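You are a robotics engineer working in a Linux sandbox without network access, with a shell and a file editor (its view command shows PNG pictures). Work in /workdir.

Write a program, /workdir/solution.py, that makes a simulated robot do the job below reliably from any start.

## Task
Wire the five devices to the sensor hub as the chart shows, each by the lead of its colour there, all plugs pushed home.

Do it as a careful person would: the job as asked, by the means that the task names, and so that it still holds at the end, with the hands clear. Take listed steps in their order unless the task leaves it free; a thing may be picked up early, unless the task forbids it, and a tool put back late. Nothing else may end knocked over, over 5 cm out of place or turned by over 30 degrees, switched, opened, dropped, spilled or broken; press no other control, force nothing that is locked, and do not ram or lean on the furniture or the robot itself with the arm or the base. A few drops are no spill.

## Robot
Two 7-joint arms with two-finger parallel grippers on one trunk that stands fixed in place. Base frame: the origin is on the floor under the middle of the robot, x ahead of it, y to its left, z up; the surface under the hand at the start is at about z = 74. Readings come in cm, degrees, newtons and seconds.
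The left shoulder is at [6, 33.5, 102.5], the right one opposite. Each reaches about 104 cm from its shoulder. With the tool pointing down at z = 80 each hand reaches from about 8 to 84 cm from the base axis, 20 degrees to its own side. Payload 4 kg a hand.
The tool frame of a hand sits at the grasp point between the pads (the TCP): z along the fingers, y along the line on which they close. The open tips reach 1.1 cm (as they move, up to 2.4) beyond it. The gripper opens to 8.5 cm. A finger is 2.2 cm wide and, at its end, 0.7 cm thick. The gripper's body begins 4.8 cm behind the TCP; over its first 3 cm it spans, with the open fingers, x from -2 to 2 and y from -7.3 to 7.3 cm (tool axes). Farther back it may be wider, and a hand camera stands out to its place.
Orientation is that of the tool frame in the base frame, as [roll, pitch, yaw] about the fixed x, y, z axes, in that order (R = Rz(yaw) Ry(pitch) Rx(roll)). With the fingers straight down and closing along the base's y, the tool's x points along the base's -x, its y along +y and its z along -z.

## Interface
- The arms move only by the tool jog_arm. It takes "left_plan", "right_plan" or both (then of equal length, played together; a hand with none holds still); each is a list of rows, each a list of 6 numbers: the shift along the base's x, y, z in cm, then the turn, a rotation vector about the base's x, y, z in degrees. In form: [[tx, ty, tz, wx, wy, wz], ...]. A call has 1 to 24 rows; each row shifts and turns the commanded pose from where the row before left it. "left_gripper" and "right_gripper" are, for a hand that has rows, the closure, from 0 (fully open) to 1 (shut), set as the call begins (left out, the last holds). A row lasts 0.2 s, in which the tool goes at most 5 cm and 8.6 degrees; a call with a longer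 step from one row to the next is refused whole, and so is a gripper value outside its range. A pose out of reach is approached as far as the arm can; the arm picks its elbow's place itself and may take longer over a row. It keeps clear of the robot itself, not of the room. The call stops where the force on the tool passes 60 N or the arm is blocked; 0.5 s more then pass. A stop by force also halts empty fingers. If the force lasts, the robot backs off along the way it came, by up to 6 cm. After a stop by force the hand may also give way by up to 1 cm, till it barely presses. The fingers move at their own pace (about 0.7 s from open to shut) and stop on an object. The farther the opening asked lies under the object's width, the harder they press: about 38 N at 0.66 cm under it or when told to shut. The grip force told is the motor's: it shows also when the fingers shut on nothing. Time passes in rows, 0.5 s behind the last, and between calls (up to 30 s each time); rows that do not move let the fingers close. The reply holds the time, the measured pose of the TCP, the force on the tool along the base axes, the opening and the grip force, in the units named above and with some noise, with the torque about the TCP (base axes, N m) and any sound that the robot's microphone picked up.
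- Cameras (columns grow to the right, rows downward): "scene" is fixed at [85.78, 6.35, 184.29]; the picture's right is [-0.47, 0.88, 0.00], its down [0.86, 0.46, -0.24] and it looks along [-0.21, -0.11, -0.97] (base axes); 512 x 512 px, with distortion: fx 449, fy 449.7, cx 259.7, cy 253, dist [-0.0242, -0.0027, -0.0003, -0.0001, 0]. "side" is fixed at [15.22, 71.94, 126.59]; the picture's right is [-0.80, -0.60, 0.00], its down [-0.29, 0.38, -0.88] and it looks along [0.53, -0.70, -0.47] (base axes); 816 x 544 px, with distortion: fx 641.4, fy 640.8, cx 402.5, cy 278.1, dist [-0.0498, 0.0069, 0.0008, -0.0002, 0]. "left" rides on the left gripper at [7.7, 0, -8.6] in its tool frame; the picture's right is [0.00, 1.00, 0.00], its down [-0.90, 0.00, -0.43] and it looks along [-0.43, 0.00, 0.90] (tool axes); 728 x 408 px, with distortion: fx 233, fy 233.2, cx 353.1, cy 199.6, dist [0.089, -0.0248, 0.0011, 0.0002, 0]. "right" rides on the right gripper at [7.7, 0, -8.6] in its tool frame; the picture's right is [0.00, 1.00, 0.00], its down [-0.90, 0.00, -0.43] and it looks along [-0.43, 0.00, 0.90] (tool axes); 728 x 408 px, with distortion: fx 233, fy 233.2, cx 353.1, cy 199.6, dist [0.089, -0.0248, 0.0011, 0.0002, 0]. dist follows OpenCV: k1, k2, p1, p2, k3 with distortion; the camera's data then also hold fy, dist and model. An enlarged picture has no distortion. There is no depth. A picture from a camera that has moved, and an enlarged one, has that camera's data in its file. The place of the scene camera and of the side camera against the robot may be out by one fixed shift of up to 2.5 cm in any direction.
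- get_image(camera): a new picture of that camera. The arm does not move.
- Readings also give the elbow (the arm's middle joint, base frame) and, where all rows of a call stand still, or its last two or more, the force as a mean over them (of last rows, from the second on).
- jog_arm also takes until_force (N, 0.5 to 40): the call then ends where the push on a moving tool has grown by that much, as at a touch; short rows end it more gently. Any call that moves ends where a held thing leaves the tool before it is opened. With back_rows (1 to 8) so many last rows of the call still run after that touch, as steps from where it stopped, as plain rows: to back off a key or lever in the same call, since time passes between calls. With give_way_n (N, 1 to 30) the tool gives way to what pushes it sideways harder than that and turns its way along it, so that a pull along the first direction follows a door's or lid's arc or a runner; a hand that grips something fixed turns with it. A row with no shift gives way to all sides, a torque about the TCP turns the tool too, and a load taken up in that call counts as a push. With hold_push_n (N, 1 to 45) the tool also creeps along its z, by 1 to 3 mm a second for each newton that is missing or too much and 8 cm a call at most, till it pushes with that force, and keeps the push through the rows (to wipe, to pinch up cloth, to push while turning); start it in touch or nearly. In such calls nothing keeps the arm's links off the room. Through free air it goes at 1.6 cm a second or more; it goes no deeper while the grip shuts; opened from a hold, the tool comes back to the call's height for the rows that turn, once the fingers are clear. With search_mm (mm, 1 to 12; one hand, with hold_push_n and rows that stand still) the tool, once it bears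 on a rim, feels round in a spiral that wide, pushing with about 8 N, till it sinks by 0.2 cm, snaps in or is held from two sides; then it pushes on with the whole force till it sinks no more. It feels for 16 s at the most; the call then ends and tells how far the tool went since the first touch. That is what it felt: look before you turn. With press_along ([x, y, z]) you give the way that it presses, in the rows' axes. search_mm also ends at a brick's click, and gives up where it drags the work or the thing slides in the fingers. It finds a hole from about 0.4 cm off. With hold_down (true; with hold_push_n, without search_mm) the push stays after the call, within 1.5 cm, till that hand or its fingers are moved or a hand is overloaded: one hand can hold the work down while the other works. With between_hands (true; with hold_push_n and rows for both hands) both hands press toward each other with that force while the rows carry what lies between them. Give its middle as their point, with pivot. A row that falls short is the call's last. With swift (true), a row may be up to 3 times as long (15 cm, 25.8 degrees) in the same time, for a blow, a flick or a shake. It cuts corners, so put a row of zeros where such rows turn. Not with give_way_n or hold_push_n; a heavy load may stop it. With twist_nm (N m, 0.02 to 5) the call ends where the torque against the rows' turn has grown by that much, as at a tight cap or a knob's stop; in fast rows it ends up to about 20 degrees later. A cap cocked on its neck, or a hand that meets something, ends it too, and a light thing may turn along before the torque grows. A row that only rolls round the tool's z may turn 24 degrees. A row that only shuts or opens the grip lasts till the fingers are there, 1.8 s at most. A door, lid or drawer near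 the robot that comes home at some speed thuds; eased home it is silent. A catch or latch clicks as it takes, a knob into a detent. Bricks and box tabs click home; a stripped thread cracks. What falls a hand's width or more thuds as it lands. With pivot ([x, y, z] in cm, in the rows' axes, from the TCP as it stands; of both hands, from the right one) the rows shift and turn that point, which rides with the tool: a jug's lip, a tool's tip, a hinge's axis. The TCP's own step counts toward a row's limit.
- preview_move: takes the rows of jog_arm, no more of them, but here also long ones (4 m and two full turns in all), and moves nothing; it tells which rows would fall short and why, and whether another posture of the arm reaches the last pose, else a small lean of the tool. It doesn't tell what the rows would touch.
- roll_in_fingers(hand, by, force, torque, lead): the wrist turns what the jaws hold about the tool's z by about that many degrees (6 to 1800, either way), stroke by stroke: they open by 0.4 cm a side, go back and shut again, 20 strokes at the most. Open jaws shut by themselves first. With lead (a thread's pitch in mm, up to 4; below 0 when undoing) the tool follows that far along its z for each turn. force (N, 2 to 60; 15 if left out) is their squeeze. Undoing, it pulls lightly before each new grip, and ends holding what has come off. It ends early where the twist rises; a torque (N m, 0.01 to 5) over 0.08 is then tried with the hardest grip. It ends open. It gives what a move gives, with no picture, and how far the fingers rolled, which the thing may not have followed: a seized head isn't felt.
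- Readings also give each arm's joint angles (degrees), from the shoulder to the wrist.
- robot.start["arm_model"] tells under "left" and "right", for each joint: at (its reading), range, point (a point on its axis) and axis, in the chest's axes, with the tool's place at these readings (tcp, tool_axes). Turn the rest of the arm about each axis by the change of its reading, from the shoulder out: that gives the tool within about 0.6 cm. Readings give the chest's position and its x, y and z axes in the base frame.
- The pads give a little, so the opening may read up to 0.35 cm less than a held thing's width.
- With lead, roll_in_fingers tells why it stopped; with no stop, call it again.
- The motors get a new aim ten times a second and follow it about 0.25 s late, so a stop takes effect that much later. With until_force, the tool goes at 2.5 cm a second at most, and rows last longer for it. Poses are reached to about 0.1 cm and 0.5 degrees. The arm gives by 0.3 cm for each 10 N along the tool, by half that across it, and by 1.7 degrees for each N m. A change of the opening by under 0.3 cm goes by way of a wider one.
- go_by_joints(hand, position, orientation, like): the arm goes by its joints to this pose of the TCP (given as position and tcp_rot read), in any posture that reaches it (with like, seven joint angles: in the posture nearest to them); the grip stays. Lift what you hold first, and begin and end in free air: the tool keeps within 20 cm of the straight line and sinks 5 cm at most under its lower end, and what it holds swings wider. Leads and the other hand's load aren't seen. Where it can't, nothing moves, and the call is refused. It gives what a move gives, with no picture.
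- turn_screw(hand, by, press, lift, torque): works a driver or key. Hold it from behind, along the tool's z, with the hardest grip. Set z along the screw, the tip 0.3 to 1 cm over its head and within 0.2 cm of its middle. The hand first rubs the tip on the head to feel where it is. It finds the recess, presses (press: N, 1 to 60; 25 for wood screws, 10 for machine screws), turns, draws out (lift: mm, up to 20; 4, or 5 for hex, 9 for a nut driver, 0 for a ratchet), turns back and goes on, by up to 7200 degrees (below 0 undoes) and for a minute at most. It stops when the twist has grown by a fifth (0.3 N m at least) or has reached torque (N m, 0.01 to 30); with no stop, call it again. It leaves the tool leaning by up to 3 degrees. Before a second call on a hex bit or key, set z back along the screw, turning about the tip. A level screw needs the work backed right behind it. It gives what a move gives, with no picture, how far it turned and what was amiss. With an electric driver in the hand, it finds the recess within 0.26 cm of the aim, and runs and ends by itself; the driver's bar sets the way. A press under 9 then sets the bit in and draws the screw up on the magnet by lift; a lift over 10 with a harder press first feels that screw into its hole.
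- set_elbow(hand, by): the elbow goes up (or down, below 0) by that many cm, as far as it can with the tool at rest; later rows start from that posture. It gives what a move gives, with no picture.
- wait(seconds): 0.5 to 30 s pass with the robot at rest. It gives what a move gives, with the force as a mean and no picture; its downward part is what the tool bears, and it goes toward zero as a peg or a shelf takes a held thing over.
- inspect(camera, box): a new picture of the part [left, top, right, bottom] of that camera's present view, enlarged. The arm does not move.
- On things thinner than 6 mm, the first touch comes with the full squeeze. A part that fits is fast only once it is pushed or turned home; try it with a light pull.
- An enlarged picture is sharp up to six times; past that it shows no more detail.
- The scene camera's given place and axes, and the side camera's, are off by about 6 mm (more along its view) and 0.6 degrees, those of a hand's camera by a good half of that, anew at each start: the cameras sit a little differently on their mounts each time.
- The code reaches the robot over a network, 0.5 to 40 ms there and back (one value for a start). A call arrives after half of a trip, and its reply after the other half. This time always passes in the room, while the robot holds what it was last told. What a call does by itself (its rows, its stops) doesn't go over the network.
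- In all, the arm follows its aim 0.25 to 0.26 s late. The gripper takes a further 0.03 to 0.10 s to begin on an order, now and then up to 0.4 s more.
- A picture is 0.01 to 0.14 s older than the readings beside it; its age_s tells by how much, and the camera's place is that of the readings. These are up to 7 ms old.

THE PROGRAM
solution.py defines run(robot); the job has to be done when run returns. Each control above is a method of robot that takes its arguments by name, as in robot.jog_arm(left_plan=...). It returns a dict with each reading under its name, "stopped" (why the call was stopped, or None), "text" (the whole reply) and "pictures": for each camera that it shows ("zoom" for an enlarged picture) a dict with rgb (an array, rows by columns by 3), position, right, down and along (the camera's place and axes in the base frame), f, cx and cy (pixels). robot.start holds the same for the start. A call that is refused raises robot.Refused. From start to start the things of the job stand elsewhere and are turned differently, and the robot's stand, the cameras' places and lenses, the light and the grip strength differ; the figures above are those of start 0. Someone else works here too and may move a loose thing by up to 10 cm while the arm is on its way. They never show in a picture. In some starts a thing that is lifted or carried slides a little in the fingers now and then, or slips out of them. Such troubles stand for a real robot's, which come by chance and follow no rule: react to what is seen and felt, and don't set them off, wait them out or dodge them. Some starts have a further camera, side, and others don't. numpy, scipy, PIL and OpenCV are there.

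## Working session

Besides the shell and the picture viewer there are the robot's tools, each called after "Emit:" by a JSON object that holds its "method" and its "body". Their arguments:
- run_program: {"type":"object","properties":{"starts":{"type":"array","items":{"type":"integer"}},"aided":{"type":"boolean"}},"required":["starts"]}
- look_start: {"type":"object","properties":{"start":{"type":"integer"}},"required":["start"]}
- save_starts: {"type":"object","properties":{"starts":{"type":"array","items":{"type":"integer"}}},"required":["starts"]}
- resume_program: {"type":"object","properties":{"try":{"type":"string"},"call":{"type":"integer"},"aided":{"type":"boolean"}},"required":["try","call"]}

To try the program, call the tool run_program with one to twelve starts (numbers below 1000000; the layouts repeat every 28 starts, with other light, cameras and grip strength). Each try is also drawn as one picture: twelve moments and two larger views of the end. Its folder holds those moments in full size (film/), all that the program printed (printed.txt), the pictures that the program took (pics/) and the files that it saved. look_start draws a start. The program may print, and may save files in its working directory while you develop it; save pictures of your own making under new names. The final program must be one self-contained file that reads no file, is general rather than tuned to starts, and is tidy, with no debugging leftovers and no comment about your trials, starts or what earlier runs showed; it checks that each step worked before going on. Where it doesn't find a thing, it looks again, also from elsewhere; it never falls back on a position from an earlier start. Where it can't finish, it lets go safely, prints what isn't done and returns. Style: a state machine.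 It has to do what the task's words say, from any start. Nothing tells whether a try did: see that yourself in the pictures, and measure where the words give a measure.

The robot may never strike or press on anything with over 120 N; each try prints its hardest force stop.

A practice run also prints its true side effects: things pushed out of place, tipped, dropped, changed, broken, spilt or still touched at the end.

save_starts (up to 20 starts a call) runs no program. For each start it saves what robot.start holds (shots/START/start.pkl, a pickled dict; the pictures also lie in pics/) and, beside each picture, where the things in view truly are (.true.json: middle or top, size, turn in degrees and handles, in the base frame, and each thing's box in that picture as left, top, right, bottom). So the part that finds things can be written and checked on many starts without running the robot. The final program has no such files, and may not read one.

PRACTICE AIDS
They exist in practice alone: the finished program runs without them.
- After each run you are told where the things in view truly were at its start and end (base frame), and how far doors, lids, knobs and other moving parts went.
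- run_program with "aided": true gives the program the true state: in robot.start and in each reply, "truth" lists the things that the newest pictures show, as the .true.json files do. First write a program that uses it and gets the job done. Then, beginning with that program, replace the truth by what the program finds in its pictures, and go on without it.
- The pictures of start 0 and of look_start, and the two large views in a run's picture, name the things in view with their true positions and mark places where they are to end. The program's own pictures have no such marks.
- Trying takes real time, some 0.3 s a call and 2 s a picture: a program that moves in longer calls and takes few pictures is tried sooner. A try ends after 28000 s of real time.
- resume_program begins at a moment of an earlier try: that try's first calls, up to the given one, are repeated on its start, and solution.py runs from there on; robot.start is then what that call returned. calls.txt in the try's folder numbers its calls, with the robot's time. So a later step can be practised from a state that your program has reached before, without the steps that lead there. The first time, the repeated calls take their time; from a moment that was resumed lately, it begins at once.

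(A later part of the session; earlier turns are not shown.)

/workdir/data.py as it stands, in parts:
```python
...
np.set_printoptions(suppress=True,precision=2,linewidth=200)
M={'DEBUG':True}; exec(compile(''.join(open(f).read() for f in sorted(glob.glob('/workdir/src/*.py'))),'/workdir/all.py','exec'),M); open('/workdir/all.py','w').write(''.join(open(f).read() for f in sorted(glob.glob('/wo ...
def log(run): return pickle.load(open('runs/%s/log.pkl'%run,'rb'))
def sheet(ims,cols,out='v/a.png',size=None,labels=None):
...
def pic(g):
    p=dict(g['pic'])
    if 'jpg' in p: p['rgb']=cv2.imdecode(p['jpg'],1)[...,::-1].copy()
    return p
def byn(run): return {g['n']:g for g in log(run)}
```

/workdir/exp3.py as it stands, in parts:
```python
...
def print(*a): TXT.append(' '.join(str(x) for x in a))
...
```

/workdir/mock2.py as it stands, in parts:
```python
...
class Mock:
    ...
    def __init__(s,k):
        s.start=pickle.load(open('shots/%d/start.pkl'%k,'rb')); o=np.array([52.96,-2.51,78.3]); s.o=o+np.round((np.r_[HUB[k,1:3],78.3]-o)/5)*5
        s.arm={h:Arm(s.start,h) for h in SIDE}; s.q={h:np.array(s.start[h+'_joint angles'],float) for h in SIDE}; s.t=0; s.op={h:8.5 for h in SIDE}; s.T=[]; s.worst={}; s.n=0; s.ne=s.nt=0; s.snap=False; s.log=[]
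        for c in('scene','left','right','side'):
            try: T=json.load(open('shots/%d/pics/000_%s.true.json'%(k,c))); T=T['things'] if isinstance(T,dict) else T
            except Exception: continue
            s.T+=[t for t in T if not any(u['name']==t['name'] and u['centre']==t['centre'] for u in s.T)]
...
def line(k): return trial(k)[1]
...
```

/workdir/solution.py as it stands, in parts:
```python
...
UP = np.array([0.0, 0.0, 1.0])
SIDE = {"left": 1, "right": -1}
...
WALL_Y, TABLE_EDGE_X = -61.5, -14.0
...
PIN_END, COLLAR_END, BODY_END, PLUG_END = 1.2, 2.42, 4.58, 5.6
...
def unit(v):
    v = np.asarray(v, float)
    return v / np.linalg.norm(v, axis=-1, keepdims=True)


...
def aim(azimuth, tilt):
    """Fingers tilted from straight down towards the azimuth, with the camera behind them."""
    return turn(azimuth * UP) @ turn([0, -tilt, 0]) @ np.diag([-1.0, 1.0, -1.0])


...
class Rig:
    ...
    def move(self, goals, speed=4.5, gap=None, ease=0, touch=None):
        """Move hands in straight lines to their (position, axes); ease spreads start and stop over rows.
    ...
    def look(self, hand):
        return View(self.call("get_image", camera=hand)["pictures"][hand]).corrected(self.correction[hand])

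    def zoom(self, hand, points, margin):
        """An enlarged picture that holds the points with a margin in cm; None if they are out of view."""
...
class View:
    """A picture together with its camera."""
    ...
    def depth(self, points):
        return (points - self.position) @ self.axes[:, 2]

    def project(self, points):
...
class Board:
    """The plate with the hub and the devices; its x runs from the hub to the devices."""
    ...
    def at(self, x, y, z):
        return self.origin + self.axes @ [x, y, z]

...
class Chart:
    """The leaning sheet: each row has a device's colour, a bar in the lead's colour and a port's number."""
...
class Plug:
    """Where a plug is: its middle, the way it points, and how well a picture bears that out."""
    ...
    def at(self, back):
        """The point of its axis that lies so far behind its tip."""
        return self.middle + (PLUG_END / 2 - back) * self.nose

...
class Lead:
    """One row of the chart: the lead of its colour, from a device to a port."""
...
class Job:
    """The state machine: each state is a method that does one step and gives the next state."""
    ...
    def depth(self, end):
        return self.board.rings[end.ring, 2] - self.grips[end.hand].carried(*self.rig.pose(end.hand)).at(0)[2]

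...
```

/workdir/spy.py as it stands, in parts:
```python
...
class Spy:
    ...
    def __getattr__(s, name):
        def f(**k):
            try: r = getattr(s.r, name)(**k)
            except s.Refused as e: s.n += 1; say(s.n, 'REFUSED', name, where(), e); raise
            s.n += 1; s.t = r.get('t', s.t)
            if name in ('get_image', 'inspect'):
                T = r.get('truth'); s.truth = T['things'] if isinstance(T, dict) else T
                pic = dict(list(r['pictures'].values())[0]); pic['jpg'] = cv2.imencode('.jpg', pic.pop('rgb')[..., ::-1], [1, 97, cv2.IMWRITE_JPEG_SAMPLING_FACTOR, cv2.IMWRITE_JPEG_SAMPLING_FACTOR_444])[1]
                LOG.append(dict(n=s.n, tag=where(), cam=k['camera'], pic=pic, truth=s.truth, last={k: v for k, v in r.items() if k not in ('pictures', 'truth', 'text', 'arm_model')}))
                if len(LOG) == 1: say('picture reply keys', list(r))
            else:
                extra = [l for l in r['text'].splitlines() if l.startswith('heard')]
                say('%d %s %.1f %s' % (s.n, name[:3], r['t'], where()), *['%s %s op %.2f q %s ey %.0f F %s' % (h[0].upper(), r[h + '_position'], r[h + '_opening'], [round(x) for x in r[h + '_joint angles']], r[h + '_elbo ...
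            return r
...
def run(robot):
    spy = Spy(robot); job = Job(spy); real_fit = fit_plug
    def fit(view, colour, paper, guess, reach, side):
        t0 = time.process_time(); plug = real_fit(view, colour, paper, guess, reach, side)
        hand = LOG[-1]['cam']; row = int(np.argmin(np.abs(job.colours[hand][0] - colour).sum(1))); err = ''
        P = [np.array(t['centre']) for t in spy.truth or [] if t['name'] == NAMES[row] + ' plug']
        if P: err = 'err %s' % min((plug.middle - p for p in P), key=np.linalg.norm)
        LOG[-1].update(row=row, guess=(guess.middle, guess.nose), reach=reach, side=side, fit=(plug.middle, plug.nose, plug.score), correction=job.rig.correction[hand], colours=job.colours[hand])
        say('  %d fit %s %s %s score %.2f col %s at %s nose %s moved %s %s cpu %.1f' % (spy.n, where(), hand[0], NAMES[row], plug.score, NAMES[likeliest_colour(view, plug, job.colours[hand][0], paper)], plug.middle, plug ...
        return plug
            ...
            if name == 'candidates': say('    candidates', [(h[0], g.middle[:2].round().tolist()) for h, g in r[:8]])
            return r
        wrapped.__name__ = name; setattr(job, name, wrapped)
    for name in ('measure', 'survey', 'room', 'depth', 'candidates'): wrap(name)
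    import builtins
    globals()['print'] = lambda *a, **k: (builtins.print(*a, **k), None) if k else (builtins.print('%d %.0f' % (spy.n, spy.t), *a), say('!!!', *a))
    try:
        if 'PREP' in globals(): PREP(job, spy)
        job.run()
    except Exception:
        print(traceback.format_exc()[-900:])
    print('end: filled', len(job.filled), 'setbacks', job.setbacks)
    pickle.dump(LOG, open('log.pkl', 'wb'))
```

```bash
cd /workdir && for s in 47 51; do echo == $s; awk '{n=$1+0} (n>=250 && n<=296) {print; p=1} /^    (held|depth)/ && p {print} n>296{exit}' runs/019_start$s/log.txt | grep -v " set \| go_ " | cut -c1-200; done
```

```text
== 47
250 jog 425.7 hand_over:947>approach:1238 L [48.09, 8.15, 122.68] op 3.02 q [-24, 19, -68, 67, 9, 80, 144] ey 39 F [0, 0, 0] 
251 jog 426.8 hand_over:948>close:1175 L [48.08, 8.1, 122.71] op 1.51 q [-24, 19, -68, 67, 9, 80, 144] ey 39 F [-1, -2, 0] 
252 jog 427.7 hand_over:949>release:1183 R [47.2, 4.97, 119.34] op 3.22 q [-29, 27, -62, 96, -51, 45, 72] ey -43 F [0, 0, 0] 
253 jog 428.9 hand_over:950 R [46.98, -0.47, 121.49] op 3.22 q [-39, 24, -63, 95, -51, 54, 72] ey -44 F [-1, 0, 0] 
254 jog 430.0 catch:963 R [46.97, -0.46, 121.49] op 6.03 q [-39, 24, -63, 95, -51, 54, 72] ey -44 F [0, -1, 0] 
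  256 fit catch:966>sight:1094 r grey score 0.73 col grey at [52.24 12.31 94.49] nose [-0.02  0.03 -1.  ] moved [-0.36  0.64 -0.71] err [-0.16  0.11 -0.11] cpu 0.9
257 jog 439.9 catch:974>approach:1238 R [45.27, 9.16, 96.25] op 6.03 q [10, 51, -81, 103, 89, 70, 88] ey -29 F [0, 0, 0] 
  258 fit catch:975>calm:1134 r grey score 0.67 col grey at [52.35 12.26 94.42] nose [-0.04  0.01 -1.  ] moved [ 0.11 -0.04 -0.06] err [-0.05  0.06 -0.18] cpu 1.1
  259 fit catch:975>calm:1134 r grey score 0.67 col grey at [52.28 12.22 94.45] nose [-0.02  0.02 -1.  ] moved [-0.02 -0.06  0.  ] err [-0.12  0.02 -0.15] cpu 0.9
260 jog 443.7 catch:976>approach:1238 R [51.7, 11.85, 96.82] op 5.06 q [12, 56, -79, 90, 88, 71, 100] ey -27 F [-1, 0, 0] 
  261 fit catch:977>sight:1094 r grey score 0.72 col grey at [52.15 12.2  94.45] nose [-0.01  0.02 -1.  ] moved [-0.17 -0.05  0.01] err [-0.25 -0.   -0.15] cpu 0.9
262 jog 445.6 catch:978>approach:1238 R [51.44, 11.73, 96.61] op 5.06 q [12, 55, -79, 92, 90, 70, 98] ey -27 F [1, 0, -1] 
263 jog 446.9 catch:979>close:1175 R [51.4, 11.74, 96.61] op 1.70 q [12, 55, -79, 92, 90, 70, 98] ey -27 F [-1, 0, 0] 
264 jog 448.8 catch:980 L [53.12, 16.12, 104.7] op 1.51 q [-27, 12, -58, 110, 34, 32, 144] ey 38 F [0, 0, -1] R [53.16, -3.79, 101.04] op 1.70 q [-10, 46, -87, 103, 82, 71, 98] ey -39 F [0, 0, 0] 
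265 jog 450.5 plug_in:989 L [65.71, 28.24, 98.67] op 1.51 q [-40, 37, -60, 98, 46, 32, 162] ey 49 F [0, -1, 1] R [57.99, 11.41, 98.14] op 1.70 q [13, 57, -77, 80, 89, 73, 106] ey -26 F [0, 0, 0] 
266 jog 452.0 plug_in:993>insert:1253 L [67.3, 28.13, 88.39] op 1.51 q [-29, 42, -42, 102, 58, 17, 151] ey 47 F [-2, 0, 0] 
  267 fit plug_in:993>insert:1254 l grey score 0.64 col black at [68.13 27.87 85.68] nose [-0.   -0.01 -1.  ] moved [ 0.2   0.04 -0.05] err [0.03 0.07 0.08] cpu 1.0
    held tip [2.41 0.   5.03] nose [ 0.57 -0.    0.82]
268 jog 454.2 plug_in:993>insert:1253 L [66.97, 27.76, 86.92] op 1.51 q [-26, 42, -38, 104, 60, 13, 147] ey 45 F [0, 0, 0] 
  269 fit plug_in:993>insert:1254 l grey score 0.64 col black at [67.75 27.54 84.21] nose [ 0.   -0.01 -1.  ] moved [-0.03  0.08  0.  ] err [-0.05  0.04  0.11] cpu 0.9
    held tip [2.45 0.   5.  ] nose [ 0.56 -0.    0.83]
270 jog 456.0 plug_in:993>insert:1259 L [67.26, 27.8, 86.23] op 1.51 q [-26, 43, -38, 103, 60, 14, 148] ey 46 F [0, 1, 0] 
271 jog 459.9 plug_in:993>insert:1261 L [67.17, 27.76, 85.27] op 1.51 q [-24, 44, -36, 104, 62, 12, 146] ey 45 F [0, 0, -1] stopped in row 6 (left hand): it sank and bears again, or is held from
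    depth 0.76
272 jog 461.6 plug_in:993>insert:1263 L [67.1, 27.76, 84.82] op 1.51 q [-22, 43, -32, 104, 63, 9, 144] ey 44 F [-8, 2, 20]  heard: snap
    depth 1.20
273 jog 462.9 plug_in:997>release:1183 L [67.09, 27.76, 84.82] op 2.58 q [-22, 43, -32, 104, 63, 9, 144] ey 44 F [0, 0, 0] 
275 jog 465.4 plug_in:999 L [63.96, 29.11, 88.43] op 2.58 q [-32, 40, -44, 109, 66, 15, 144] ey 48 F [0, 1, 0] 
276 jog 466.7 plug_in:1000 L [61.23, 29.61, 99.59] op 2.58 q [-49, 35, -69, 105, 48, 33, 160] ey 51 F [0, 0, 0] 
277 jog 468.5 plug_in:1002 L [61.84, 37.76, 102.08] op 2.58 q [-34, 39, -57, 73, 37, 75, 149] ey 48 F [0, 0, 0] 
278 jog 469.6 plug_in:992>hover:1243 R [55.52, 7.41, 96.22] op 1.70 q [13, 55, -74, 88, 89, 76, 90] ey -26 F [1, 1, -1] 
279 jog 471.1 plug_in:993>insert:1253 R [56.72, 7.36, 85.7] op 1.70 q [14, 63, -68, 93, 100, 70, 80] ey -25 F [0, 0, 0] 
  280 fit plug_in:993>insert:1254 r grey score 0.53 col black at [57.62  7.59 83.47] nose [-0.04  0.01 -1.  ] moved [ 0.04  0.03 -0.07] err [-0.18 -0.01 -0.23] cpu 1.0
  281 fit plug_in:993>insert:1254 r grey score 0.49 col grey at [57.84  7.62 82.38] nose [ 0.58  0.11 -0.81] moved [ 0.26  0.06 -1.15] err [ 0.04  0.02 -1.32] cpu 1.0
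    held tip [0.94 0.   6.17] nose [-0.01  0.    1.  ]
282 jog 474.1 plug_in:994>release:1183 R [56.74, 7.36, 85.74] op 3.28 q [14, 63, -68, 93, 100, 70, 80] ey -25 F [0, 1, -1] 
283 wai 475.1 recover:1070 
284 jog 476.2 recover:1077 R [54.14, 6.83, 89.86] op 3.28 q [13, 59, -71, 95, 96, 73, 80] ey -26 F [0, 0, 0] 
285 jog 477.6 recover:1078 R [54.21, 6.96, 98.9] op 3.28 q [12, 52, -76, 88, 87, 78, 90] ey -27 F [1, 0, 0] 
287 jog 480.8 unplug:1009>rest:1186 R [59.41, -22.7, 102.43] op 3.28 q [-18, 52, -77, 63, 51, 97, 112] ey -44 F [0, -1, 1] 
288 jog 482.6 unplug:1011 L [62.95, 29.46, 99.89] op 2.98 q [-47, 36, -68, 102, 48, 34, 161] ey 51 F [0, 0, -1] 
289 jog 483.9 unplug:1012>approach:1238 L [64.01, 29.18, 89.2] op 2.98 q [-34, 40, -46, 109, 64, 15, 146] ey 49 F [0, 0, 0] 
  290 fit unplug:1013>sight:1094 l grey score 0.57 col grey at [67.76 27.53 82.07] nose [-0.02  0.04 -1.  ] moved [-0.13 -0.02  0.01] err [-0.14  0.13  0.07] cpu 1.0
292 jog 488.0 unplug:1016>approach:1238 L [67.11, 27.63, 84.09] op 2.98 q [-30, 49, -46, 105, 87, 18, 125] ey 49 F [-1, 0, 0] 
293 jog 489.1 unplug:1017>close:1175 L [67.14, 27.75, 84.14] op 1.47 q [-30, 49, -46, 105, 87, 18, 125] ey 50 F [1, 2, 0] 
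294 jog 491.0 unplug:1019 L [67.23, 27.69, 88.23] op 1.47 q [-34, 48, -54, 103, 75, 24, 138] ey 51 F [0, -1, 0]  heard: pop
295 jog 491.9 catch:960>rest:1186 R [59.73, -22.33, 102.26] op 3.28 q [-17, 52, -77, 62, 51, 97, 112] ey -44 F [-1, 0, 0] 
296 jog 495.5 catch:961 L [67.1, 27.68, 111.95] op 1.47 q [-43, 39, -80, 79, 46, 58, 165] ey 51 F [0, 0, 0] 
== 51
250 jog 438.9 hand_over:947>approach:1238 L [48.17, 8.08, 122.53] op 2.94 q [-26, 19, -69, 69, 8, 78, 144] ey 40 F [0, 0, 0] 
251 jog 440.0 hand_over:948>close:1175 L [48.18, 8.07, 122.55] op 1.53 q [-26, 19, -69, 69, 8, 78, 144] ey 40 F [1, 0, 0] 
252 jog 441.4 hand_over:949>release:1183 R [47.25, 4.89, 119.35] op 3.21 q [-27, 26, -60, 94, -50, 47, 71] ey -42 F [0, 0, 0] 
253 jog 442.5 hand_over:950 R [46.84, -0.64, 121.67] op 3.21 q [-38, 24, -62, 93, -49, 56, 70] ey -44 F [-1, 0, -1] 
254 jog 443.4 catch:963 R [46.84, -0.63, 121.68] op 6.08 q [-38, 24, -62, 93, -49, 56, 70] ey -44 F [1, 0, 0] 
  256 fit catch:966>sight:1094 r grey score 0.74 col grey at [52.43 12.72 94.41] nose [-0.02  0.   -1.  ] moved [-0.17  1.11 -0.79] err [ 0.13  0.42 -0.29] cpu 0.9
257 jog 453.5 catch:974>approach:1238 R [45.37, 9.47, 96.6] op 6.08 q [11, 52, -82, 101, 88, 73, 90] ey -28 F [0, 0, 0] 
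  258 fit catch:975>calm:1134 r grey score 0.71 col grey at [52.4  12.43 94.58] nose [-0.02  0.01 -1.  ] moved [-0.03 -0.29  0.17] err [ 0.1   0.13 -0.12] cpu 1.0
  259 fit catch:975>calm:1134 r grey score 0.71 col grey at [52.41 12.45 94.56] nose [-0.03 -0.   -1.  ] moved [-0.   -0.12  0.07] err [ 0.11  0.15 -0.14] cpu 0.9
260 jog 457.2 catch:976>approach:1238 R [51.84, 12.16, 96.7] op 4.97 q [13, 56, -80, 89, 89, 72, 101] ey -27 F [-1, 0, 0] 
  261 fit catch:977>sight:1094 r grey score 0.67 col grey at [52.36 12.4  94.57] nose [-0.02  0.01 -1.  ] moved [-0.05 -0.04  0.  ] err [ 0.06  0.1  -0.13] cpu 1.0
262 jog 459.1 catch:978>approach:1238 R [51.68, 12.05, 96.72] op 4.97 q [13, 56, -80, 90, 89, 72, 100] ey -26 F [-1, 0, 0] 
263 jog 460.3 catch:979>close:1175 R [51.68, 12.0, 96.7] op 1.72 q [13, 56, -79, 90, 89, 72, 101] ey -26 F [0, 0, -1] 
264 jog 462.1 catch:980 L [52.84, 15.92, 105.04] op 1.53 q [-28, 12, -59, 110, 33, 33, 144] ey 38 F [0, 1, 1] R [52.93, -4.11, 100.96] op 1.72 q [-11, 47, -89, 104, 84, 72, 97] ey -40 F [0, -1, 0] 
265 jog 464.0 plug_in:989 L [65.88, 28.65, 98.25] op 1.53 q [-39, 37, -59, 98, 46, 32, 162] ey 50 F [0, 0, 0] R [57.97, 11.61, 98.26] op 1.72 q [13, 58, -78, 80, 90, 74, 106] ey -26 F [0, 1, 0] 
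266 jog 465.6 plug_in:993>insert:1253 L [67.25, 27.75, 88.36] op 1.53 q [-28, 42, -41, 103, 58, 15, 150] ey 46 F [0, -1, 0] 
  267 fit plug_in:993>insert:1254 l grey score 0.59 col black at [68.1  27.48 85.76] nose [-0.01 -0.02 -1.  ] moved [ 0.17  0.04 -0.03] err [ 0.1   0.08 -0.04] cpu 0.9
    held tip [2.38 0.   4.93] nose [ 0.57 -0.    0.82]
268 jog 467.7 plug_in:993>insert:1253 L [66.9, 27.86, 86.74] op 1.53 q [-26, 42, -37, 105, 60, 11, 146] ey 46 F [-2, -1, -1] 
  269 fit plug_in:993>insert:1254 l grey score 0.62 col black at [67.71 27.63 84.17] nose [-0.   -0.02 -1.  ] moved [-0.02  0.09  0.03] err [ 0.11  0.13 -0.03] cpu 1.0
    held tip [2.4  0.   4.88] nose [ 0.57 -0.    0.82]
270 jog 469.6 plug_in:993>insert:1259 L [67.04, 27.78, 86.1] op 1.53 q [-23, 42, -33, 105, 62, 10, 145] ey 44 F [-1, 0, -1] 
271 jog 480.1 plug_in:993>insert:1261 L [67.11, 27.86, 84.62] op 1.48 q [-22, 43, -30, 106, 65, 5, 142] ey 44 F [1, 0, 0] stopped in row 6 (left hand): it sank and bears again, or is held from heard: 
    depth 1.19
272 jog 481.9 plug_in:993>insert:1263 L [67.13, 27.78, 84.56] op 1.48 q [-19, 42, -26, 106, 66, 2, 141] ey 43 F [-7, 1, 20] 
    depth 1.24
273 jog 483.2 plug_in:997>release:1183 L [67.12, 27.78, 84.54] op 2.58 q [-19, 42, -26, 106, 66, 2, 140] ey 42 F [0, 0, 0] 
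275 jog 486.3 plug_in:999 L [63.69, 29.06, 88.08] op 2.58 q [-36, 42, -48, 111, 82, 15, 129] ey 50 F [0, 1, 0] 
276 jog 487.6 plug_in:1000 L [60.94, 30.13, 99.22] op 2.58 q [-54, 40, -77, 107, 60, 35, 152] ey 55 F [0, 1, 0] 
277 jog 489.4 plug_in:1002 L [61.72, 37.62, 102.27] op 2.58 q [-36, 42, -65, 73, 43, 78, 145] ey 50 F [-1, 0, 0] 
278 jog 490.6 plug_in:992>hover:1243 R [55.6, 7.29, 96.24] op 1.72 q [13, 56, -76, 87, 89, 78, 91] ey -27 F [0, 2, -1] 
279 jog 492.1 plug_in:993>insert:1253 R [56.99, 7.32, 85.5] op 1.72 q [13, 64, -69, 92, 100, 71, 82] ey -25 F [1, 0, 0] 
  280 fit plug_in:993>insert:1254 r grey score 0.54 col black at [57.8   7.49 83.37] nose [-0.04 -0.01 -1.  ] moved [ 0.02 -0.03 -0.02] err [ 0.1   0.09 -0.13] cpu 1.1
  281 fit plug_in:993>insert:1254 r grey score 0.44 col grey at [56.25  7.28 83.22] nose [ 0.5   0.09 -0.86] moved [-1.53 -0.24 -0.17] err [-1.45 -0.12 -0.28] cpu 1.1
    held tip [2.13 0.   4.24] nose [0.08 0.   1.  ]
282 jog 495.3 plug_in:994>release:1183 R [57.01, 7.33, 85.54] op 3.15 q [13, 64, -69, 92, 100, 71, 82] ey -25 F [-1, 0, 0] 
283 wai 496.3 recover:1070 
284 jog 497.4 recover:1077 R [54.2, 6.83, 89.69] op 3.15 q [13, 60, -72, 95, 96, 74, 81] ey -26 F [0, 0, 0] 
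285 jog 498.8 recover:1078 R [54.13, 6.78, 99.17] op 3.15 q [12, 52, -78, 88, 87, 79, 91] ey -27 F [0, 1, 0] 
286 jog 501.0 unplug:1009>rest:1186 R [60.05, -22.48, 102.09] op 3.15 q [-18, 57, -86, 62, 58, 102, 110] ey -45 F [0, -1, 0] 
287 jog 502.7 unplug:1011 L [62.83, 29.35, 99.58] op 3.01 q [-49, 40, -74, 102, 57, 38, 152] ey 54 F [0, 0, 0] 
288 jog 504.1 unplug:1012>approach:1238 L [63.94, 28.93, 89.02] op 3.01 q [-39, 44, -56, 108, 76, 23, 136] ey 52 F [0, 0, 1] 
  289 fit unplug:1013>sight:1094 l grey score 0.58 col grey at [67.82 27.53 82.09] nose [ 0.04  0.02 -1.  ] moved [-0.01  0.    0.09] err [-0.08  0.13  0.09] cpu 1.0
290 jog 506.6 unplug:1016>approach:1238 L [67.1, 27.75, 84.15] op 3.01 q [-31, 50, -48, 105, 89, 20, 123] ey 50 F [0, -1, 0] 
291 jog 507.7 unplug:1017>close:1175 L [67.09, 27.74, 84.16] op 1.55 q [-31, 50, -48, 105, 89, 20, 123] ey 50 F [0, -1, 0] 
292 jog 509.7 unplug:1019 L [67.16, 27.86, 88.14] op 1.55 q [-34, 48, -54, 103, 77, 24, 135] ey 52 F [0, 0, -1]  heard: pop
293 jog 510.6 catch:960>rest:1186 R [59.97, -22.48, 102.22] op 3.15 q [-18, 57, -86, 62, 58, 102, 110] ey -45 F [0, -1, -1] 
294 jog 514.1 catch:961 L [67.09, 27.79, 112.14] op 1.55 q [-43, 39, -80, 79, 47, 58, 165] ey 51 F [1, 1, 0] 
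295 wai 515.7 recover:1070 
296 jog 516.6 catch:960>rest:1186 R [59.88, -22.42, 102.31] op 3.15 q [-17, 56, -85, 61, 58, 102, 110] ey -45 F [1, 0, 0] 
```

```bash
cd /workdir && cat t_ins.py; python t_ins.py 019 2>&1 | cut -c1-220 | head -70
```

```text
import sys,re,glob
from data import *
NAMES=['grey','black','yellow','green','orange']
for d in sorted(glob.glob('runs/%s_start*'%sys.argv[1]),key=lambda d:int(d.split('start')[1])):
    L=open(d+'/log.txt').read().splitlines(); G=pickle.load(open(d+'/log.pkl','rb')); out=[]; t0=0
    for i,l in enumerate(L):
        if 'sank' in l or 'heard: snap' in l or ('insert' in l and 'stopped' in l):
            n=int(l.split()[0]); t=float(l.split()[2]); prev=[x for x in L[:i] if re.match(r'\d+ jog',x)][-1]; dep=L[i+1].split()[-1] if 'depth' in L[i+1] else '?'
            fit=[x for x in L[:i] if ' fit ' in x][-1]; col=fit.split()[4]; at=np.array([float(v) for v in re.search(r'at \[(.*?)\]',fit).group(1).split()])
            zs=[t_['centre'][2] for g in G if g['n']>n for t_ in g['truth'] or [] if t_['name']==col+' plug' and np.linalg.norm(np.array(t_['centre'][:2])-at[:2])<1]
            out.append('%s%s d%s %.0fs z%s'%(col[:3],'' if 'snap' in l else '(NO SNAP)',dep,t-float(prev.split()[2]),'%.2f±%.2f'%(np.mean(zs),np.std(zs)) if zs else '-'))
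    print(d.split('_')[1],' | '.join(out))
start39 yel d1.21 12s z80.60±0.00 | yel d1.32 9s z79.80±0.00 | gre(NO SNAP) d1.01 3s z81.20±0.00 | gre d1.43 2s z81.20±0.00 | gre d1.07 6s z79.80±0.00 | bla d1.16 10s z82.00±0.00 | bla d1.16 8s z79.80±0.00 | gre(NO SNAP)
start41 yel(NO SNAP) d0.99 4s z80.60±0.00 | yel d1.39 2s z80.60±0.00 | yel(NO SNAP) d0.92 8s z79.88±0.52 | yel(NO SNAP) d1.14 6s z79.80±0.00 | yel d1.55 2s z79.80±0.00 | gre d1.42 10s z81.20±0.00 | gre d1.21 10s z79.80±0
start42 yel(NO SNAP) d0.85 3s z80.60±0.00 | yel d1.22 2s z80.60±0.00 | yel d1.32 5s z79.80±0.00 | gre d1.41 11s z81.20±0.00 | gre d1.18 10s z79.80±0.00 | bla d1.23 10s z82.00±0.00 | bla(NO SNAP) d1.25 12s z79.90±0.00 | b
start44 yel(NO SNAP) d1.10 3s z80.60±0.00 | yel d1.35 2s z80.60±0.00 | yel d1.20 6s z79.80±0.00 | bla d1.29 8s z82.00±0.00 | bla d1.36 12s z79.80±0.00 | gre d1.21 6s z82.00±0.00 | gre d1.35 7s z79.80±0.00 | ora(NO SNAP) 
start45 yel d1.12 10s z80.60±0.00 | yel d1.40 12s z79.80±0.00 | gre(NO SNAP) d1.07 6s z81.29±0.55 | gre d1.28 8s z81.20±0.00 | gre d1.14 12s z79.80±0.00 | bla d1.17 10s z82.00±0.00 | bla(NO SNAP) d1.15 10s z79.80±0.00 | 
start46 yel d1.17 12s z80.60±0.00 | yel d1.42 10s z79.80±0.00 | gre(NO SNAP) d0.98 3s z81.20±0.00 | gre d1.42 2s z81.20±0.00 | gre d1.19 10s z79.80±0.00 | bla d1.21 7s z82.00±0.00 | bla d1.27 9s z79.80±0.00 | gre(NO SNAP
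start47 yel(NO SNAP) d0.86 3s z80.60±0.00 | yel d1.24 2s z80.60±0.00 | yel d1.30 11s z79.80±0.00 | gre d1.51 9s z81.20±0.00 | gre(NO SNAP) d0.85 4s z79.80±0.00 | gre d1.25 2s z79.80±0.00 | bla d1.09 10s z82.00±0.00 | bla
start48 yel d1.23 13s z80.60±0.00 | yel(NO SNAP) d0.93 6s z79.80±0.00 | yel d1.40 2s z79.80±0.00 | gre(NO SNAP) d0.90 3s z81.29±0.53 | gre(NO SNAP) d0.93 6s z81.20±0.00 | gre d1.35 2s z81.20±0.00 | gre d1.16 11s z79.80±0
start49 yel d1.13 13s z80.60±0.00 | yel d1.23 8s z79.80±0.00 | gre d1.32 10s z81.20±0.00 | gre d1.19 11s z79.80±0.00 | bla d1.22 9s z82.00±0.00 | bla d1.33 10s z79.80±0.00 | gre(NO SNAP) d0.99 9s z82.00±0.00 | gre d1.18 
start50 yel(NO SNAP) d0.89 8s z80.60±0.00 | yel d1.32 2s z80.60±0.00 | yel(NO SNAP) d0.92 3s z79.80±0.00 | yel d1.36 2s z79.80±0.00 | gre(NO SNAP) d0.91 3s z81.29±0.53 | gre d1.26 10s z81.20±0.00 | gre d1.19 14s z79.80±0
start51 yel d1.17 15s z80.60±0.00 | yel d1.32 10s z79.80±0.00 | gre d1.39 14s z81.20±0.00 | gre d1.22 10s z79.80±0.00 | bla(NO SNAP) d0.87 3s z82.00±0.00 | bla d1.29 2s z82.00±0.00 | bla d1.23 9s z79.80±0.00 | gre d1.19 
start52 yel(NO SNAP) d0.85 3s z80.60±0.00 | yel d1.24 2s z80.60±0.00 | yel(NO SNAP) d0.90 3s z79.80±0.00 | yel d1.29 2s z79.80±0.00 | gre(NO SNAP) d1.17 12s z81.20±0.00 | gre d1.32 2s z81.20±0.00 | gre d1.22 10s z79.80±0
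```

```bash
cd /workdir && python - <<'E'
from data import *
G=byn('019_start44'); H=byn('019_start47'); I=byn('019_start51')
ims=[pic(G[n])['rgb'] for n in (130,132,138,140,148,150)]+[pic(H[n])['rgb'] for n in (280,281)]+[pic(I[n])['rgb'] for n in (280,)]
print([i.shape for i in ims])
sheet(ims,3,size=(500,420),labels=[130,132,138,140,148,150,'47:280','47:281','51:280'])
for n in (130,132,138,140,148,150):
    print(n,[(t['name'],t['centre'],{k:v for k,v in t.items() if k not in('name','centre','box','size','corners')}) for t in G[n]['truth'] if t['name']=='green plug'][:2])
E
```

```text
[(409, 728, 3), (409, 728, 3), (409, 728, 3), (409, 728, 3), (409, 728, 3), (409, 728, 3), (409, 728, 3), (409, 728, 3), (409, 728, 3)]
130 [('green plug', [48.5, 13.4, 95.6], {'yaw': 80.0, 'tilt': 1, 'foot_top_z': [92.8, 98.4]}), ('green plug', [57.6, -2.5, 85.1], {'yaw': 5.0, 'tilt': 1, 'foot_top_z': [82.3, 87.9]})]
132 [('green plug', [48.5, 13.4, 95.6], {'yaw': 80.0, 'tilt': 0, 'foot_top_z': [92.8, 98.4]}), ('green plug', [57.9, -2.5, 83.3], {'yaw': 5.0, 'tilt': 4, 'foot_top_z': [80.5, 86.2]})]
138 [('green plug', [48.5, 13.4, 95.6], {'yaw': 80.0, 'tilt': 0, 'foot_top_z': [92.8, 98.4]}), ('green plug', [57.5, -2.5, 85.1], {'yaw': 5.0, 'tilt': 9, 'foot_top_z': [82.2, 88.1]})]
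140 [('green plug', [48.5, 13.4, 95.6], {'yaw': 80.0, 'tilt': 0, 'foot_top_z': [92.8, 98.4]}), ('green plug', [57.8, -2.5, 83.3], {'yaw': 5.0, 'tilt': 1, 'foot_top_z': [80.5, 86.1]})]
148 [('green plug', [48.5, 13.4, 95.6], {'yaw': 80.0, 'tilt': 0, 'foot_top_z': [92.8, 98.4]}), ('green plug', [57.6, -2.5, 85.1], {'yaw': 6.0, 'tilt': 7, 'foot_top_z': [82.2, 88.0]})]
150 [('green plug', [48.5, 13.4, 95.6], {'yaw': 80.0, 'tilt': 0, 'foot_top_z': [92.8, 98.4]}), ('green plug', [57.9, -2.5, 83.3], {'yaw': 5.0, 'tilt': 0, 'foot_top_z': [80.5, 86.1]})]
```

View /workdir/v/a.png

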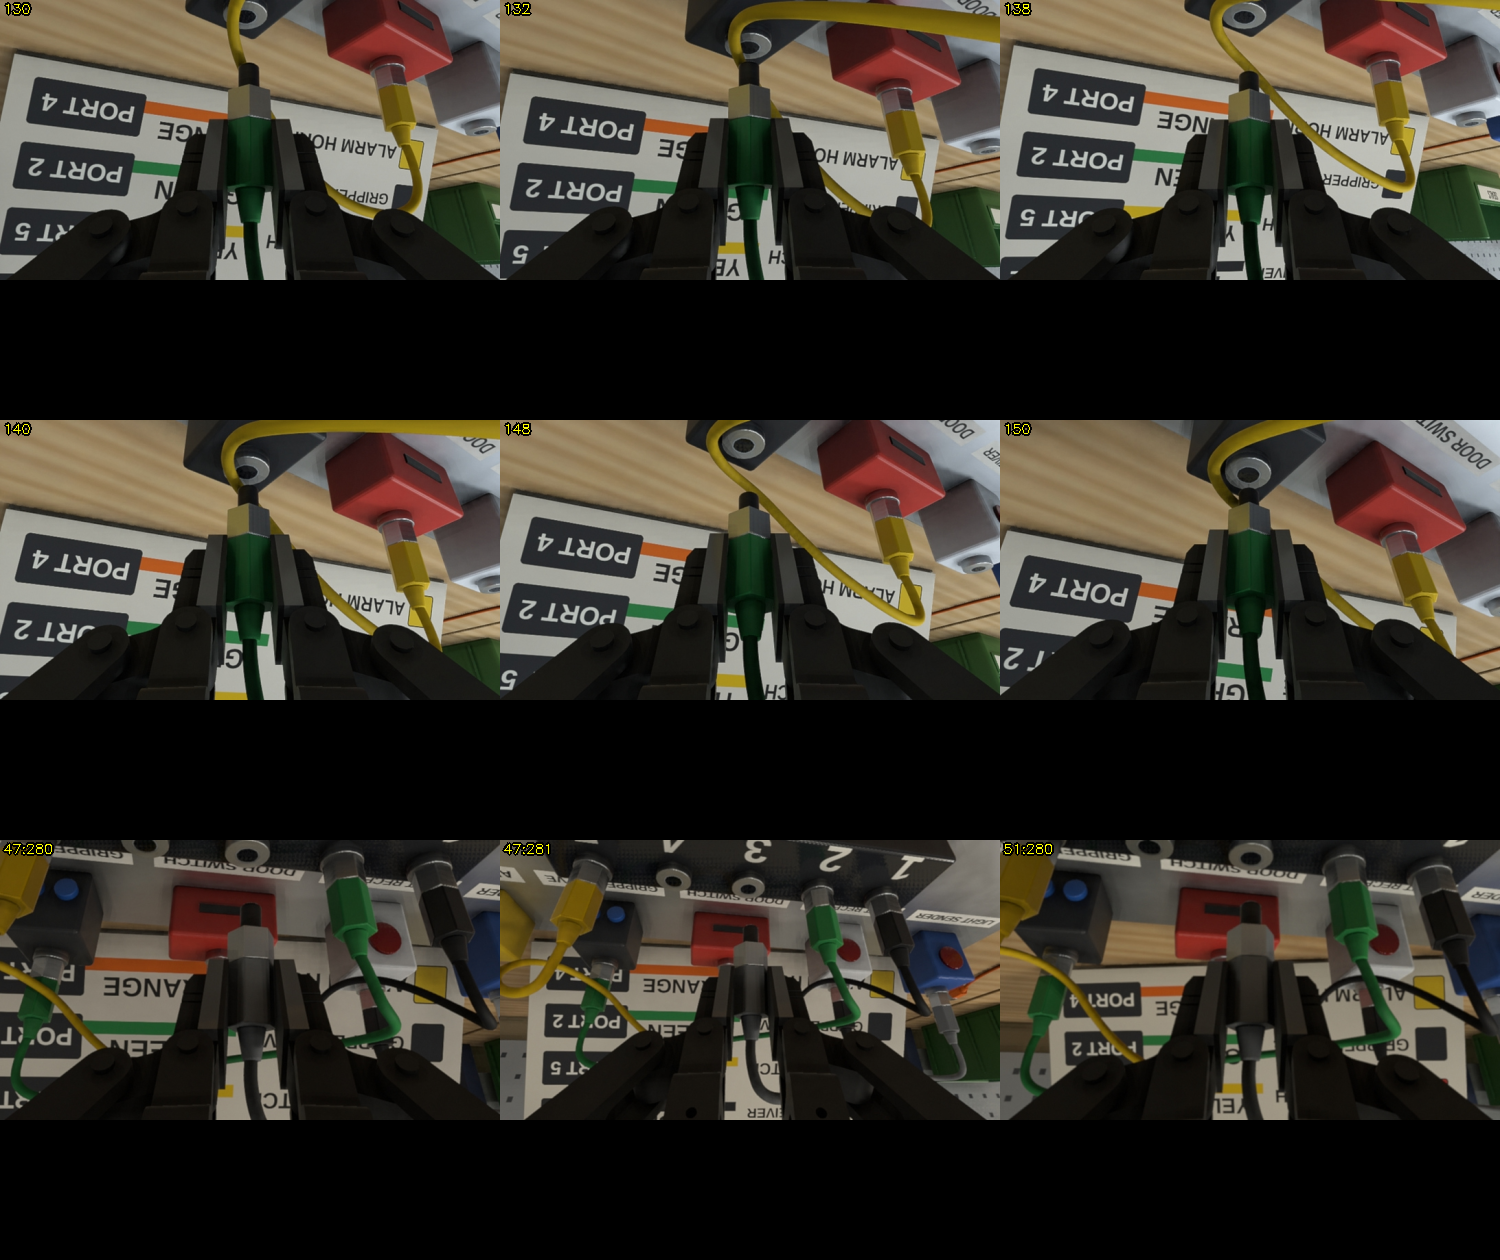

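```bash
cd /workdir && python - <<'E'
from data import *
G=byn('019_start44')
ring=np.array([57.9,-2.5,79.7])
for n in (130,132,138,140,148,150):
    for t in G[n]['truth']:
        if t['name']=='yellow lead':
            c=np.array(t['corners'])-ring
            if n==130: print(t.keys(), len(c)); print(c.round(1).tolist())
            d=np.linalg.norm(c,axis=1); i=d.argmin(); print(n,c[max(i-2,0):i+3].round(1).tolist())
E
ls runs/019_start44/film | head -20; sed -n 130,135p runs/019_start44/calls.txt | cut -c1-250
```

```text
dict_keys(['name', 'centre', 'corners', 'top_z']) 4
[[0.8, 1.8, 3.9], [0.0, 10.0, 3.5], [-10.0, 1.6, 2.7], [-4.4, -2.3, 2.5]]
130 [[0.8, 1.8, 3.9], [0.0, 10.0, 3.5], [-10.0, 1.6, 2.7]]
132 [[0.8, 1.4, 1.5], [0.0, 10.0, 3.5], [-10.0, 1.6, 2.7]]
138 [[0.6, 0.4, 1.8], [0.0, 10.0, 3.5], [-10.0, 1.6, 2.7]]
140 [[0.6, 1.2, 1.2], [0.0, 10.0, 3.5], [-10.0, 1.6, 2.7]]
148 [[0.8, 0.1, 1.1], [0.0, 10.0, 3.5], [-9.9, 1.6, 2.7]]
150 [[0.8, 0.1, 1.1], [0.0, 10.0, 3.5], [-9.9, 1.6, 2.7]]
00_0s.png
01_30s.png
02_59s.png
03_97s.png
04_122s.png
05_159s.png
06_199s.png
07_272s.png
08_339s.png
09_479s.png
10_594s.png
11_710s.png
130 203.7 s inspect
131 205.8 s jog_arm
132 205.8 s inspect
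133 207.8 s jog_arm
134 225.7 s jog_arm
135 227.4 s jog_arm
```

```bash
cd /workdir && cat exp4.py | head -60; grep BOARD runs/019_start44/log.txt | cut -c1-600; ls runs/019_start44/pics | head; python - <<'E'
import json,glob
for f in sorted(glob.glob('/workdir/runs/019_start44/pics/*.json'))[:6]: print(f, open(f).read()[:300])
E
```

```text
def run(robot):
    spy=Spy(robot); e=Exp(spy); rig=e.rig
    def el(h,by):
        r=rig.call('set_elbow',hand=h,by=by); print('   by',by,r[h+'_elbow'])
    try:
        print(time.time())
        rig.travel('right',e.at(3,-36,23),aim(180,0),-36); print(rig.state['right_elbow'],rig.state['right_tcp_rot'])
        print(rig.arm['right'].posture(e.at(3,-36,23),aim(180,0),-36).round())
        rig.travel('left',e.at(3,16,23),aim(-20,30),42); print(rig.state['left_elbow'])
        for by in(-1,-3,2,1,10,-2,-2): el('left',by)
        rig.travel('left',e.at(3,16,23),aim(-20,30),50); print(rig.state['left_elbow'])
        spy.preview_move(left_plan=[[0,0,-5,0,0,0],[-30,0,0,0,0,0]])
        print(time.time())
    except Setback as x: print('SETBACK',x)
BOARD [47.8   7.47 78.26] 0.12773141558215118 {'left': array([-0.27, -0.14,  0.48, -0.26,  0.21, -0.22]), 'right': array([-0.2 , -0.18,  0.15,  0.32,  0.4 ,  0.03])} [78.57 11.5  87.62 13.33] [(2, np.float64(0.0), np.int64(4)), (3, np.float64(-10.0), np.int64(1)), (1, np.float64(10.0), np.int64(0)), (0, np.float64(20.0), np.int64(2)), (4, np.float64(-20.0), np.int64(3))] {'left': (array([[105., 115., 123.],
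000_left.json
000_left.png
000_right.json
000_right.png
000_scene.json
000_scene.png
000_side.json
000_side.png
001_left.json
001_left.png
/workdir/runs/019_start44/pics/000_left.json {"position": [34.29, 18.69, 116.16], "right": [-0.0008, 1.0, -0.0007], "down": [0.9029, 0.001, 0.43], "along": [0.43, -0.0003, -0.9029], "f": 233.0, "cx": 353.1, "cy": 199.6, "fy": 233.2, "dist": [0.089, -0.0248, 0.0011, 0.0002, 0], "model": "radial", "age_s": 0.018}
/workdir/runs/019_start44/pics/000_right.json {"position": [43.2, -19.15, 108.25], "right": [-0.0005, 1.0, -0.0007], "down": [0.9029, 0.0007, 0.4298], "along": [0.4298, -0.0004, -0.9029], "f": 233.0, "cx": 353.1, "cy": 199.6, "fy": 233.2, "dist": [0.089, -0.0248, 0.0011, 0.0002, 0], "model": "radial", "age_s": 0.026}
/workdir/runs/019_start44/pics/000_scene.json {"position": [92.05, 12.68, 184.05], "right": [-0.3012, 0.9536, 0.0], "down": [0.9058, 0.2861, -0.3126], "along": [-0.2981, -0.0941, -0.9499], "f": 461.5, "cx": 259.7, "cy": 253.0, "fy": 462.3, "dist": [-0.0242, -0.0027, -0.0003, -0.0001, 0], "model": "radial", "age_s": 0.033}
/workdir/runs/019_start44/pics/000_side.json {"position": [2.31, 66.58, 140.91], "right": [-0.6542, -0.7563, 0.0], "down": [-0.4538, 0.3926, -0.8], "along": [0.605, -0.5234, -0.6001], "f": 684.9, "cx": 402.5, "cy": 278.1, "fy": 684.2, "dist": [-0.0498, 0.0069, 0.0008, -0.0002, 0], "model": "radial", "age_s": 0.046}
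/workdir/runs/019_start44/pics/001_left.json {"position": [34.3, 18.7, 116.16], "right": [-0.0005, 1.0, -0.0004], "down": [0.9028, 0.0006, 0.4302], "along": [0.4302, -0.0002, -0.9028], "f": 233.0, "cx": 353.1, "cy": 199.6, "fy": 233.2, "dist": [0.089, -0.0248, 0.0011, 0.0002, 0], "model": "radial", "age_s": 0.038}
/workdir/runs/019_start44/pics/003_left.json {"position": [42.82, 16.01, 108.9], "right": [-0.0873, 0.9961, 0.0027], "down": [0.8998, 0.0777, 0.4294], "along": [0.4276, 0.0399, -0.9031], "f": 233.0, "cx": 353.1, "cy": 199.6, "fy": 233.2, "dist": [0.089, -0.0248, 0.0011, 0.0002, 0], "model": "radial", "age_s": 0.046}
```

View /workdir/runs/019_start44/film/07_272s.png

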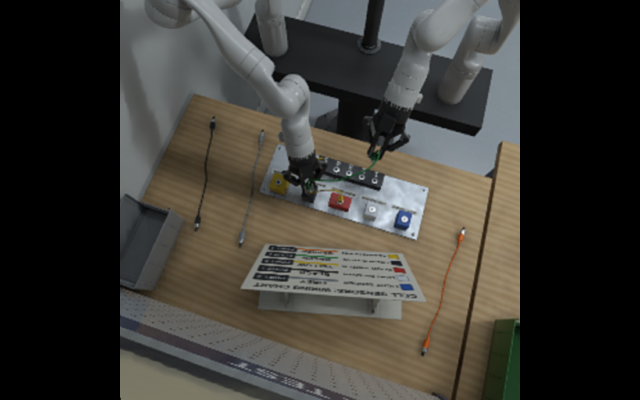

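Emit:
{"method": "save_starts", "body": {"starts": [44,47,39,42]}}

```text
shots/44: start.pkl, pics/000_scene.true.json, pics/000_right.true.json, pics/000_left.true.json, pics/000_side.true.json
shots/47: start.pkl, pics/000_scene.true.json, pics/000_right.true.json, pics/000_left.true.json, pics/000_side.true.json
shots/39: start.pkl, pics/000_scene.true.json, pics/000_right.true.json, pics/000_left.true.json, pics/000_side.true.json
shots/42: start.pkl, pics/000_scene.true.json, pics/000_right.true.json, pics/000_left.true.json, pics/000_side.true.json
```

```bash
cd /workdir && cat > mkres.py <<'E'
"""python mkres.py RUN CALL file.py : solution.py = src + spy + restored job state at CALL + file.py (defines GO(job, spy))"""
import sys,base64,zlib,re
from data import *
run,call=sys.argv[1],int(sys.argv[2]); k=int(run.split('start')[1])
S=pickle.load(open('shots/%d/start.pkl'%k,'rb'))
S={a:b for a,b in S.items() if a not in('truth','text')}; S['pictures']={h:dict(S['pictures'][h],rgb=np.zeros_like(S['pictures'][h]['rgb'])) for h in SIDE}
txt=open('runs/%s/log.txt'%run).read(); i=txt.index('BOARD'); line=txt[i:]; line=line[:line.index('}\n',line.index('[(')) +1]
m=re.match(r'BOARD \[(.*?)\] (\S+) (\{.*?\}) \[(.*?)\] (\[\(.*?\)\]) (\{.*\})',line,re.S); env=dict(array=np.array,np=np)
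L=log(run); cor={g['cam']:g['correction'] for g in L if 'correction' in g}
st=dict(start=S,origin=[float(v) for v in m[1].split()],yaw=float(m[2]),correction={**eval(m[3],env),**cor},place=np.array([float(v) for v in m[4].split()]),leads=eval(m[5],env),colours=eval(m[6],env),call=call)
blob=base64.b64encode(zlib.compress(pickle.dumps(st))).decode()
src=''.join(open(f).read() for f in sorted(glob.glob('src/*.py')))+open('spy.py').read()
src=src.replace('spy = Spy(robot); job = Job(spy)','spy = Spy(robot); job = RESTORE(spy)').replace("        job.run()\n    except Exception","        GO(job, spy)\n    except Exception")
src+='''
def RESTORE(spy):
    import base64, zlib
    st = pickle.loads(zlib.decompress(base64.b64decode(%r))); now = spy.start; spy.start = st['start']; job = Job(spy); spy.n = st['call']; rig = job.rig
    rig.state = {**rig.state, **now}; rig.correction = st['correction']; job.board = Board(st['origin'], st['yaw']); rig.wall = job.board.at(0, WALL_Y, 0)[1]
    job.chart = Chart.__new__(Chart); job.chart.place = st['place']; job.colours = st['colours']
    job.leads = [Lead(row, int(round((20 - y) / 10)), port, job.board) for row, y, port in st['leads']]
    rig.call('wait', seconds=0.5)
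    return job
def DONE(job, n):
    job.filled = {e.ring for l in job.leads[:n] for e in l.ends}; job.lead = job.leads[n] if n < 5 else None
def HELD(job, hand, tip, nose):
    nose = unit(nose); job.grips[hand] = Plug(np.array(tip) - PLUG_END / 2 * nose, nose)
def FROM(job, state):
    job.survey = state; job.run()
def SHOT(job, cam, point, margin=5):
    if cam in SIDE: return job.rig.zoom(cam, point, margin)
    v = View(job.rig.call('get_image', camera=cam)['pictures'][cam]); p = v.project(np.array(point)); pad = margin * v.fx / v.depth(np.array(point))
    job.rig.call('inspect', camera=cam, box=[int(a) for a in (*(p - pad), *(p + pad))])
'''%blob+open(sys.argv[3]).read()
open('solution.py','w').write(src)
E
cat > r1.py <<'E'
def GO(job, spy):
    DONE(job, 1); HELD(job, 'right', [2.31, 0, 4.21], [.62, 0, .78]); HELD(job, 'left', [2.4, 0, 5], [.57, 0, .82]); rig = job.rig
    ring = job.board.rings[8]
    rig.move({'left': (job.board.at(6, 4, 14), aim(-60, 35))}, speed=2)
    SHOT(job, 'left', ring + UP, 5); SHOT(job, 'right', ring + UP, 5); SHOT(job, 'side', ring, 7); SHOT(job, 'scene', ring, 8)
    rig.look('left'); rig.look('right')
E
python mkres.py 019_start44 134 r1.py && python -c "import ast;ast.parse(open('solution.py').read())"
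```

```text
(no output)
```

Emit:
{"method": "resume_program", "body": {"try": "019_start44", "call": 134, "aided": true}}

```text
start 44: the program ran to its end; ended at 240 s after 11 calls; force stops 0; side effects: sw green lead a is still touched; sw green lead b is still touched; picture: runs/021_start44/film.png
truly, at the start (base frame, cm): grey lead middle [60.1, -21.3, 74.3]; grey plug middle [43.0, -24.5, 74.7], turned -157.0 degrees; grey plug middle [77.2, -18.2, 74.7], turned -154.0 degrees; black lead middle [60.0, -37.7, 74.3]; black plug middle [43.2, -42.3, 74.7], turned -151.0 degrees; black plug middle [76.8, -33.2, 74.7], turned -151.0 degrees; yellow lead middle [63.5, 41.4, 74.3]; yellow plug middle [46.1, 40.9, 74.7], turned -166.0 degrees; yellow plug middle [80.9, 41.9, 74.7], turned -157.0 degrees; green lead middle [62.7, -27.1, 74.3]; green plug middle [45.7, -30.9, 74.7], turned -154.0 degrees; green plug middle [79.7, -23.4, 74.7], turned -154.0 degrees; orange lead middle [73.1, 44.6, 74.3]; orange plug middle [55.8, 46.4, 74.7], turned -174.0 degrees; orange plug middle [90.4, 42.8, 74.7], turned -164.0 degrees
truly, at the end (base frame, cm): grey lead middle [60.1, -21.3, 74.3]; grey plug middle [43.0, -24.5, 74.7], turned -166.0 degrees; grey plug middle [77.2, -18.2, 74.7], turned -158.0 degrees; black lead middle [60.0, -37.7, 74.3]; black plug middle [43.2, -42.3, 74.7], turned -151.0 degrees; black plug middle [76.8, -33.2, 74.7], turned -151.0 degrees; yellow lead middle [55.2, -0.3, 82.8]; yellow plug middle [47.9, -0.9, 79.8], turned -81.0 degrees; yellow plug middle [57.9, 7.5, 80.6], turned -40.0 degrees; green lead middle [59.5, 4.7, 91.7]; green plug middle [54.2, 10.8, 89.7], turned 29.0 degrees; green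 plug middle [57.7, -2.7, 81.6], turned 6.0 degrees; orange lead middle [73.1, 44.6, 74.3]; orange plug middle [55.8, 46.4, 74.7], turned -173.0 degrees; orange plug middle [90.4, 42.8, 74.7], turned -163.0 degrees; wiring chart middle [81.0, 12.1, 87.3], turned -76.0 degrees
145 240 end: filled 2 setbacks 0
```

```bash
cd /workdir; cat runs/021_start44/log.txt | cut -c1-200; python - <<'E'
from data import *
L=log('021_start44'); print([(g['n'],g['cam']) for g in L])
print([t for t in L[0]['truth'] if t['name']=='green plug'])
sheet([pic(L[i])['rgb'] for i in (0,1,3,5)],2,size=(728,409))
E
```

```text
135 wai 234.8  
136 go_ 237.6  L [47.77, 13.51, 98.19] op 1.50 q [-25, 26, -78, 122, 74, 46, 93] ey 42 F [0, 0, 1] 
137 jog 239.5  L [53.82, 11.46, 92.29] op 1.50 q [-35, 74, -101, 110, 82, 61, 160] ey 57 F [0, 1, 0] 
picture reply keys ['stopped', 'text', '5.00 times; it has an f, cx and cy of its own', 'truth', 'pictures']
!!! end: filled 2 setbacks 0
[(138, 'left'), (139, 'right'), (140, 'side'), (141, 'side'), (142, 'scene'), (143, 'scene'), (144, 'left'), (145, 'right')]
[{'name': 'green plug', 'centre': [54.2, 10.8, 89.7], 'size': [1.5, 1.7, 5.6], 'yaw': 29.0, 'tilt': 1, 'foot_top_z': [86.9, 92.5]}, {'name': 'green plug', 'centre': [57.7, -2.7, 81.6], 'size': [1.5, 1.7, 5.6], 'yaw': 6.0, 'tilt': 6, 'foot_top_z': [78.7, 84.5]}]
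```

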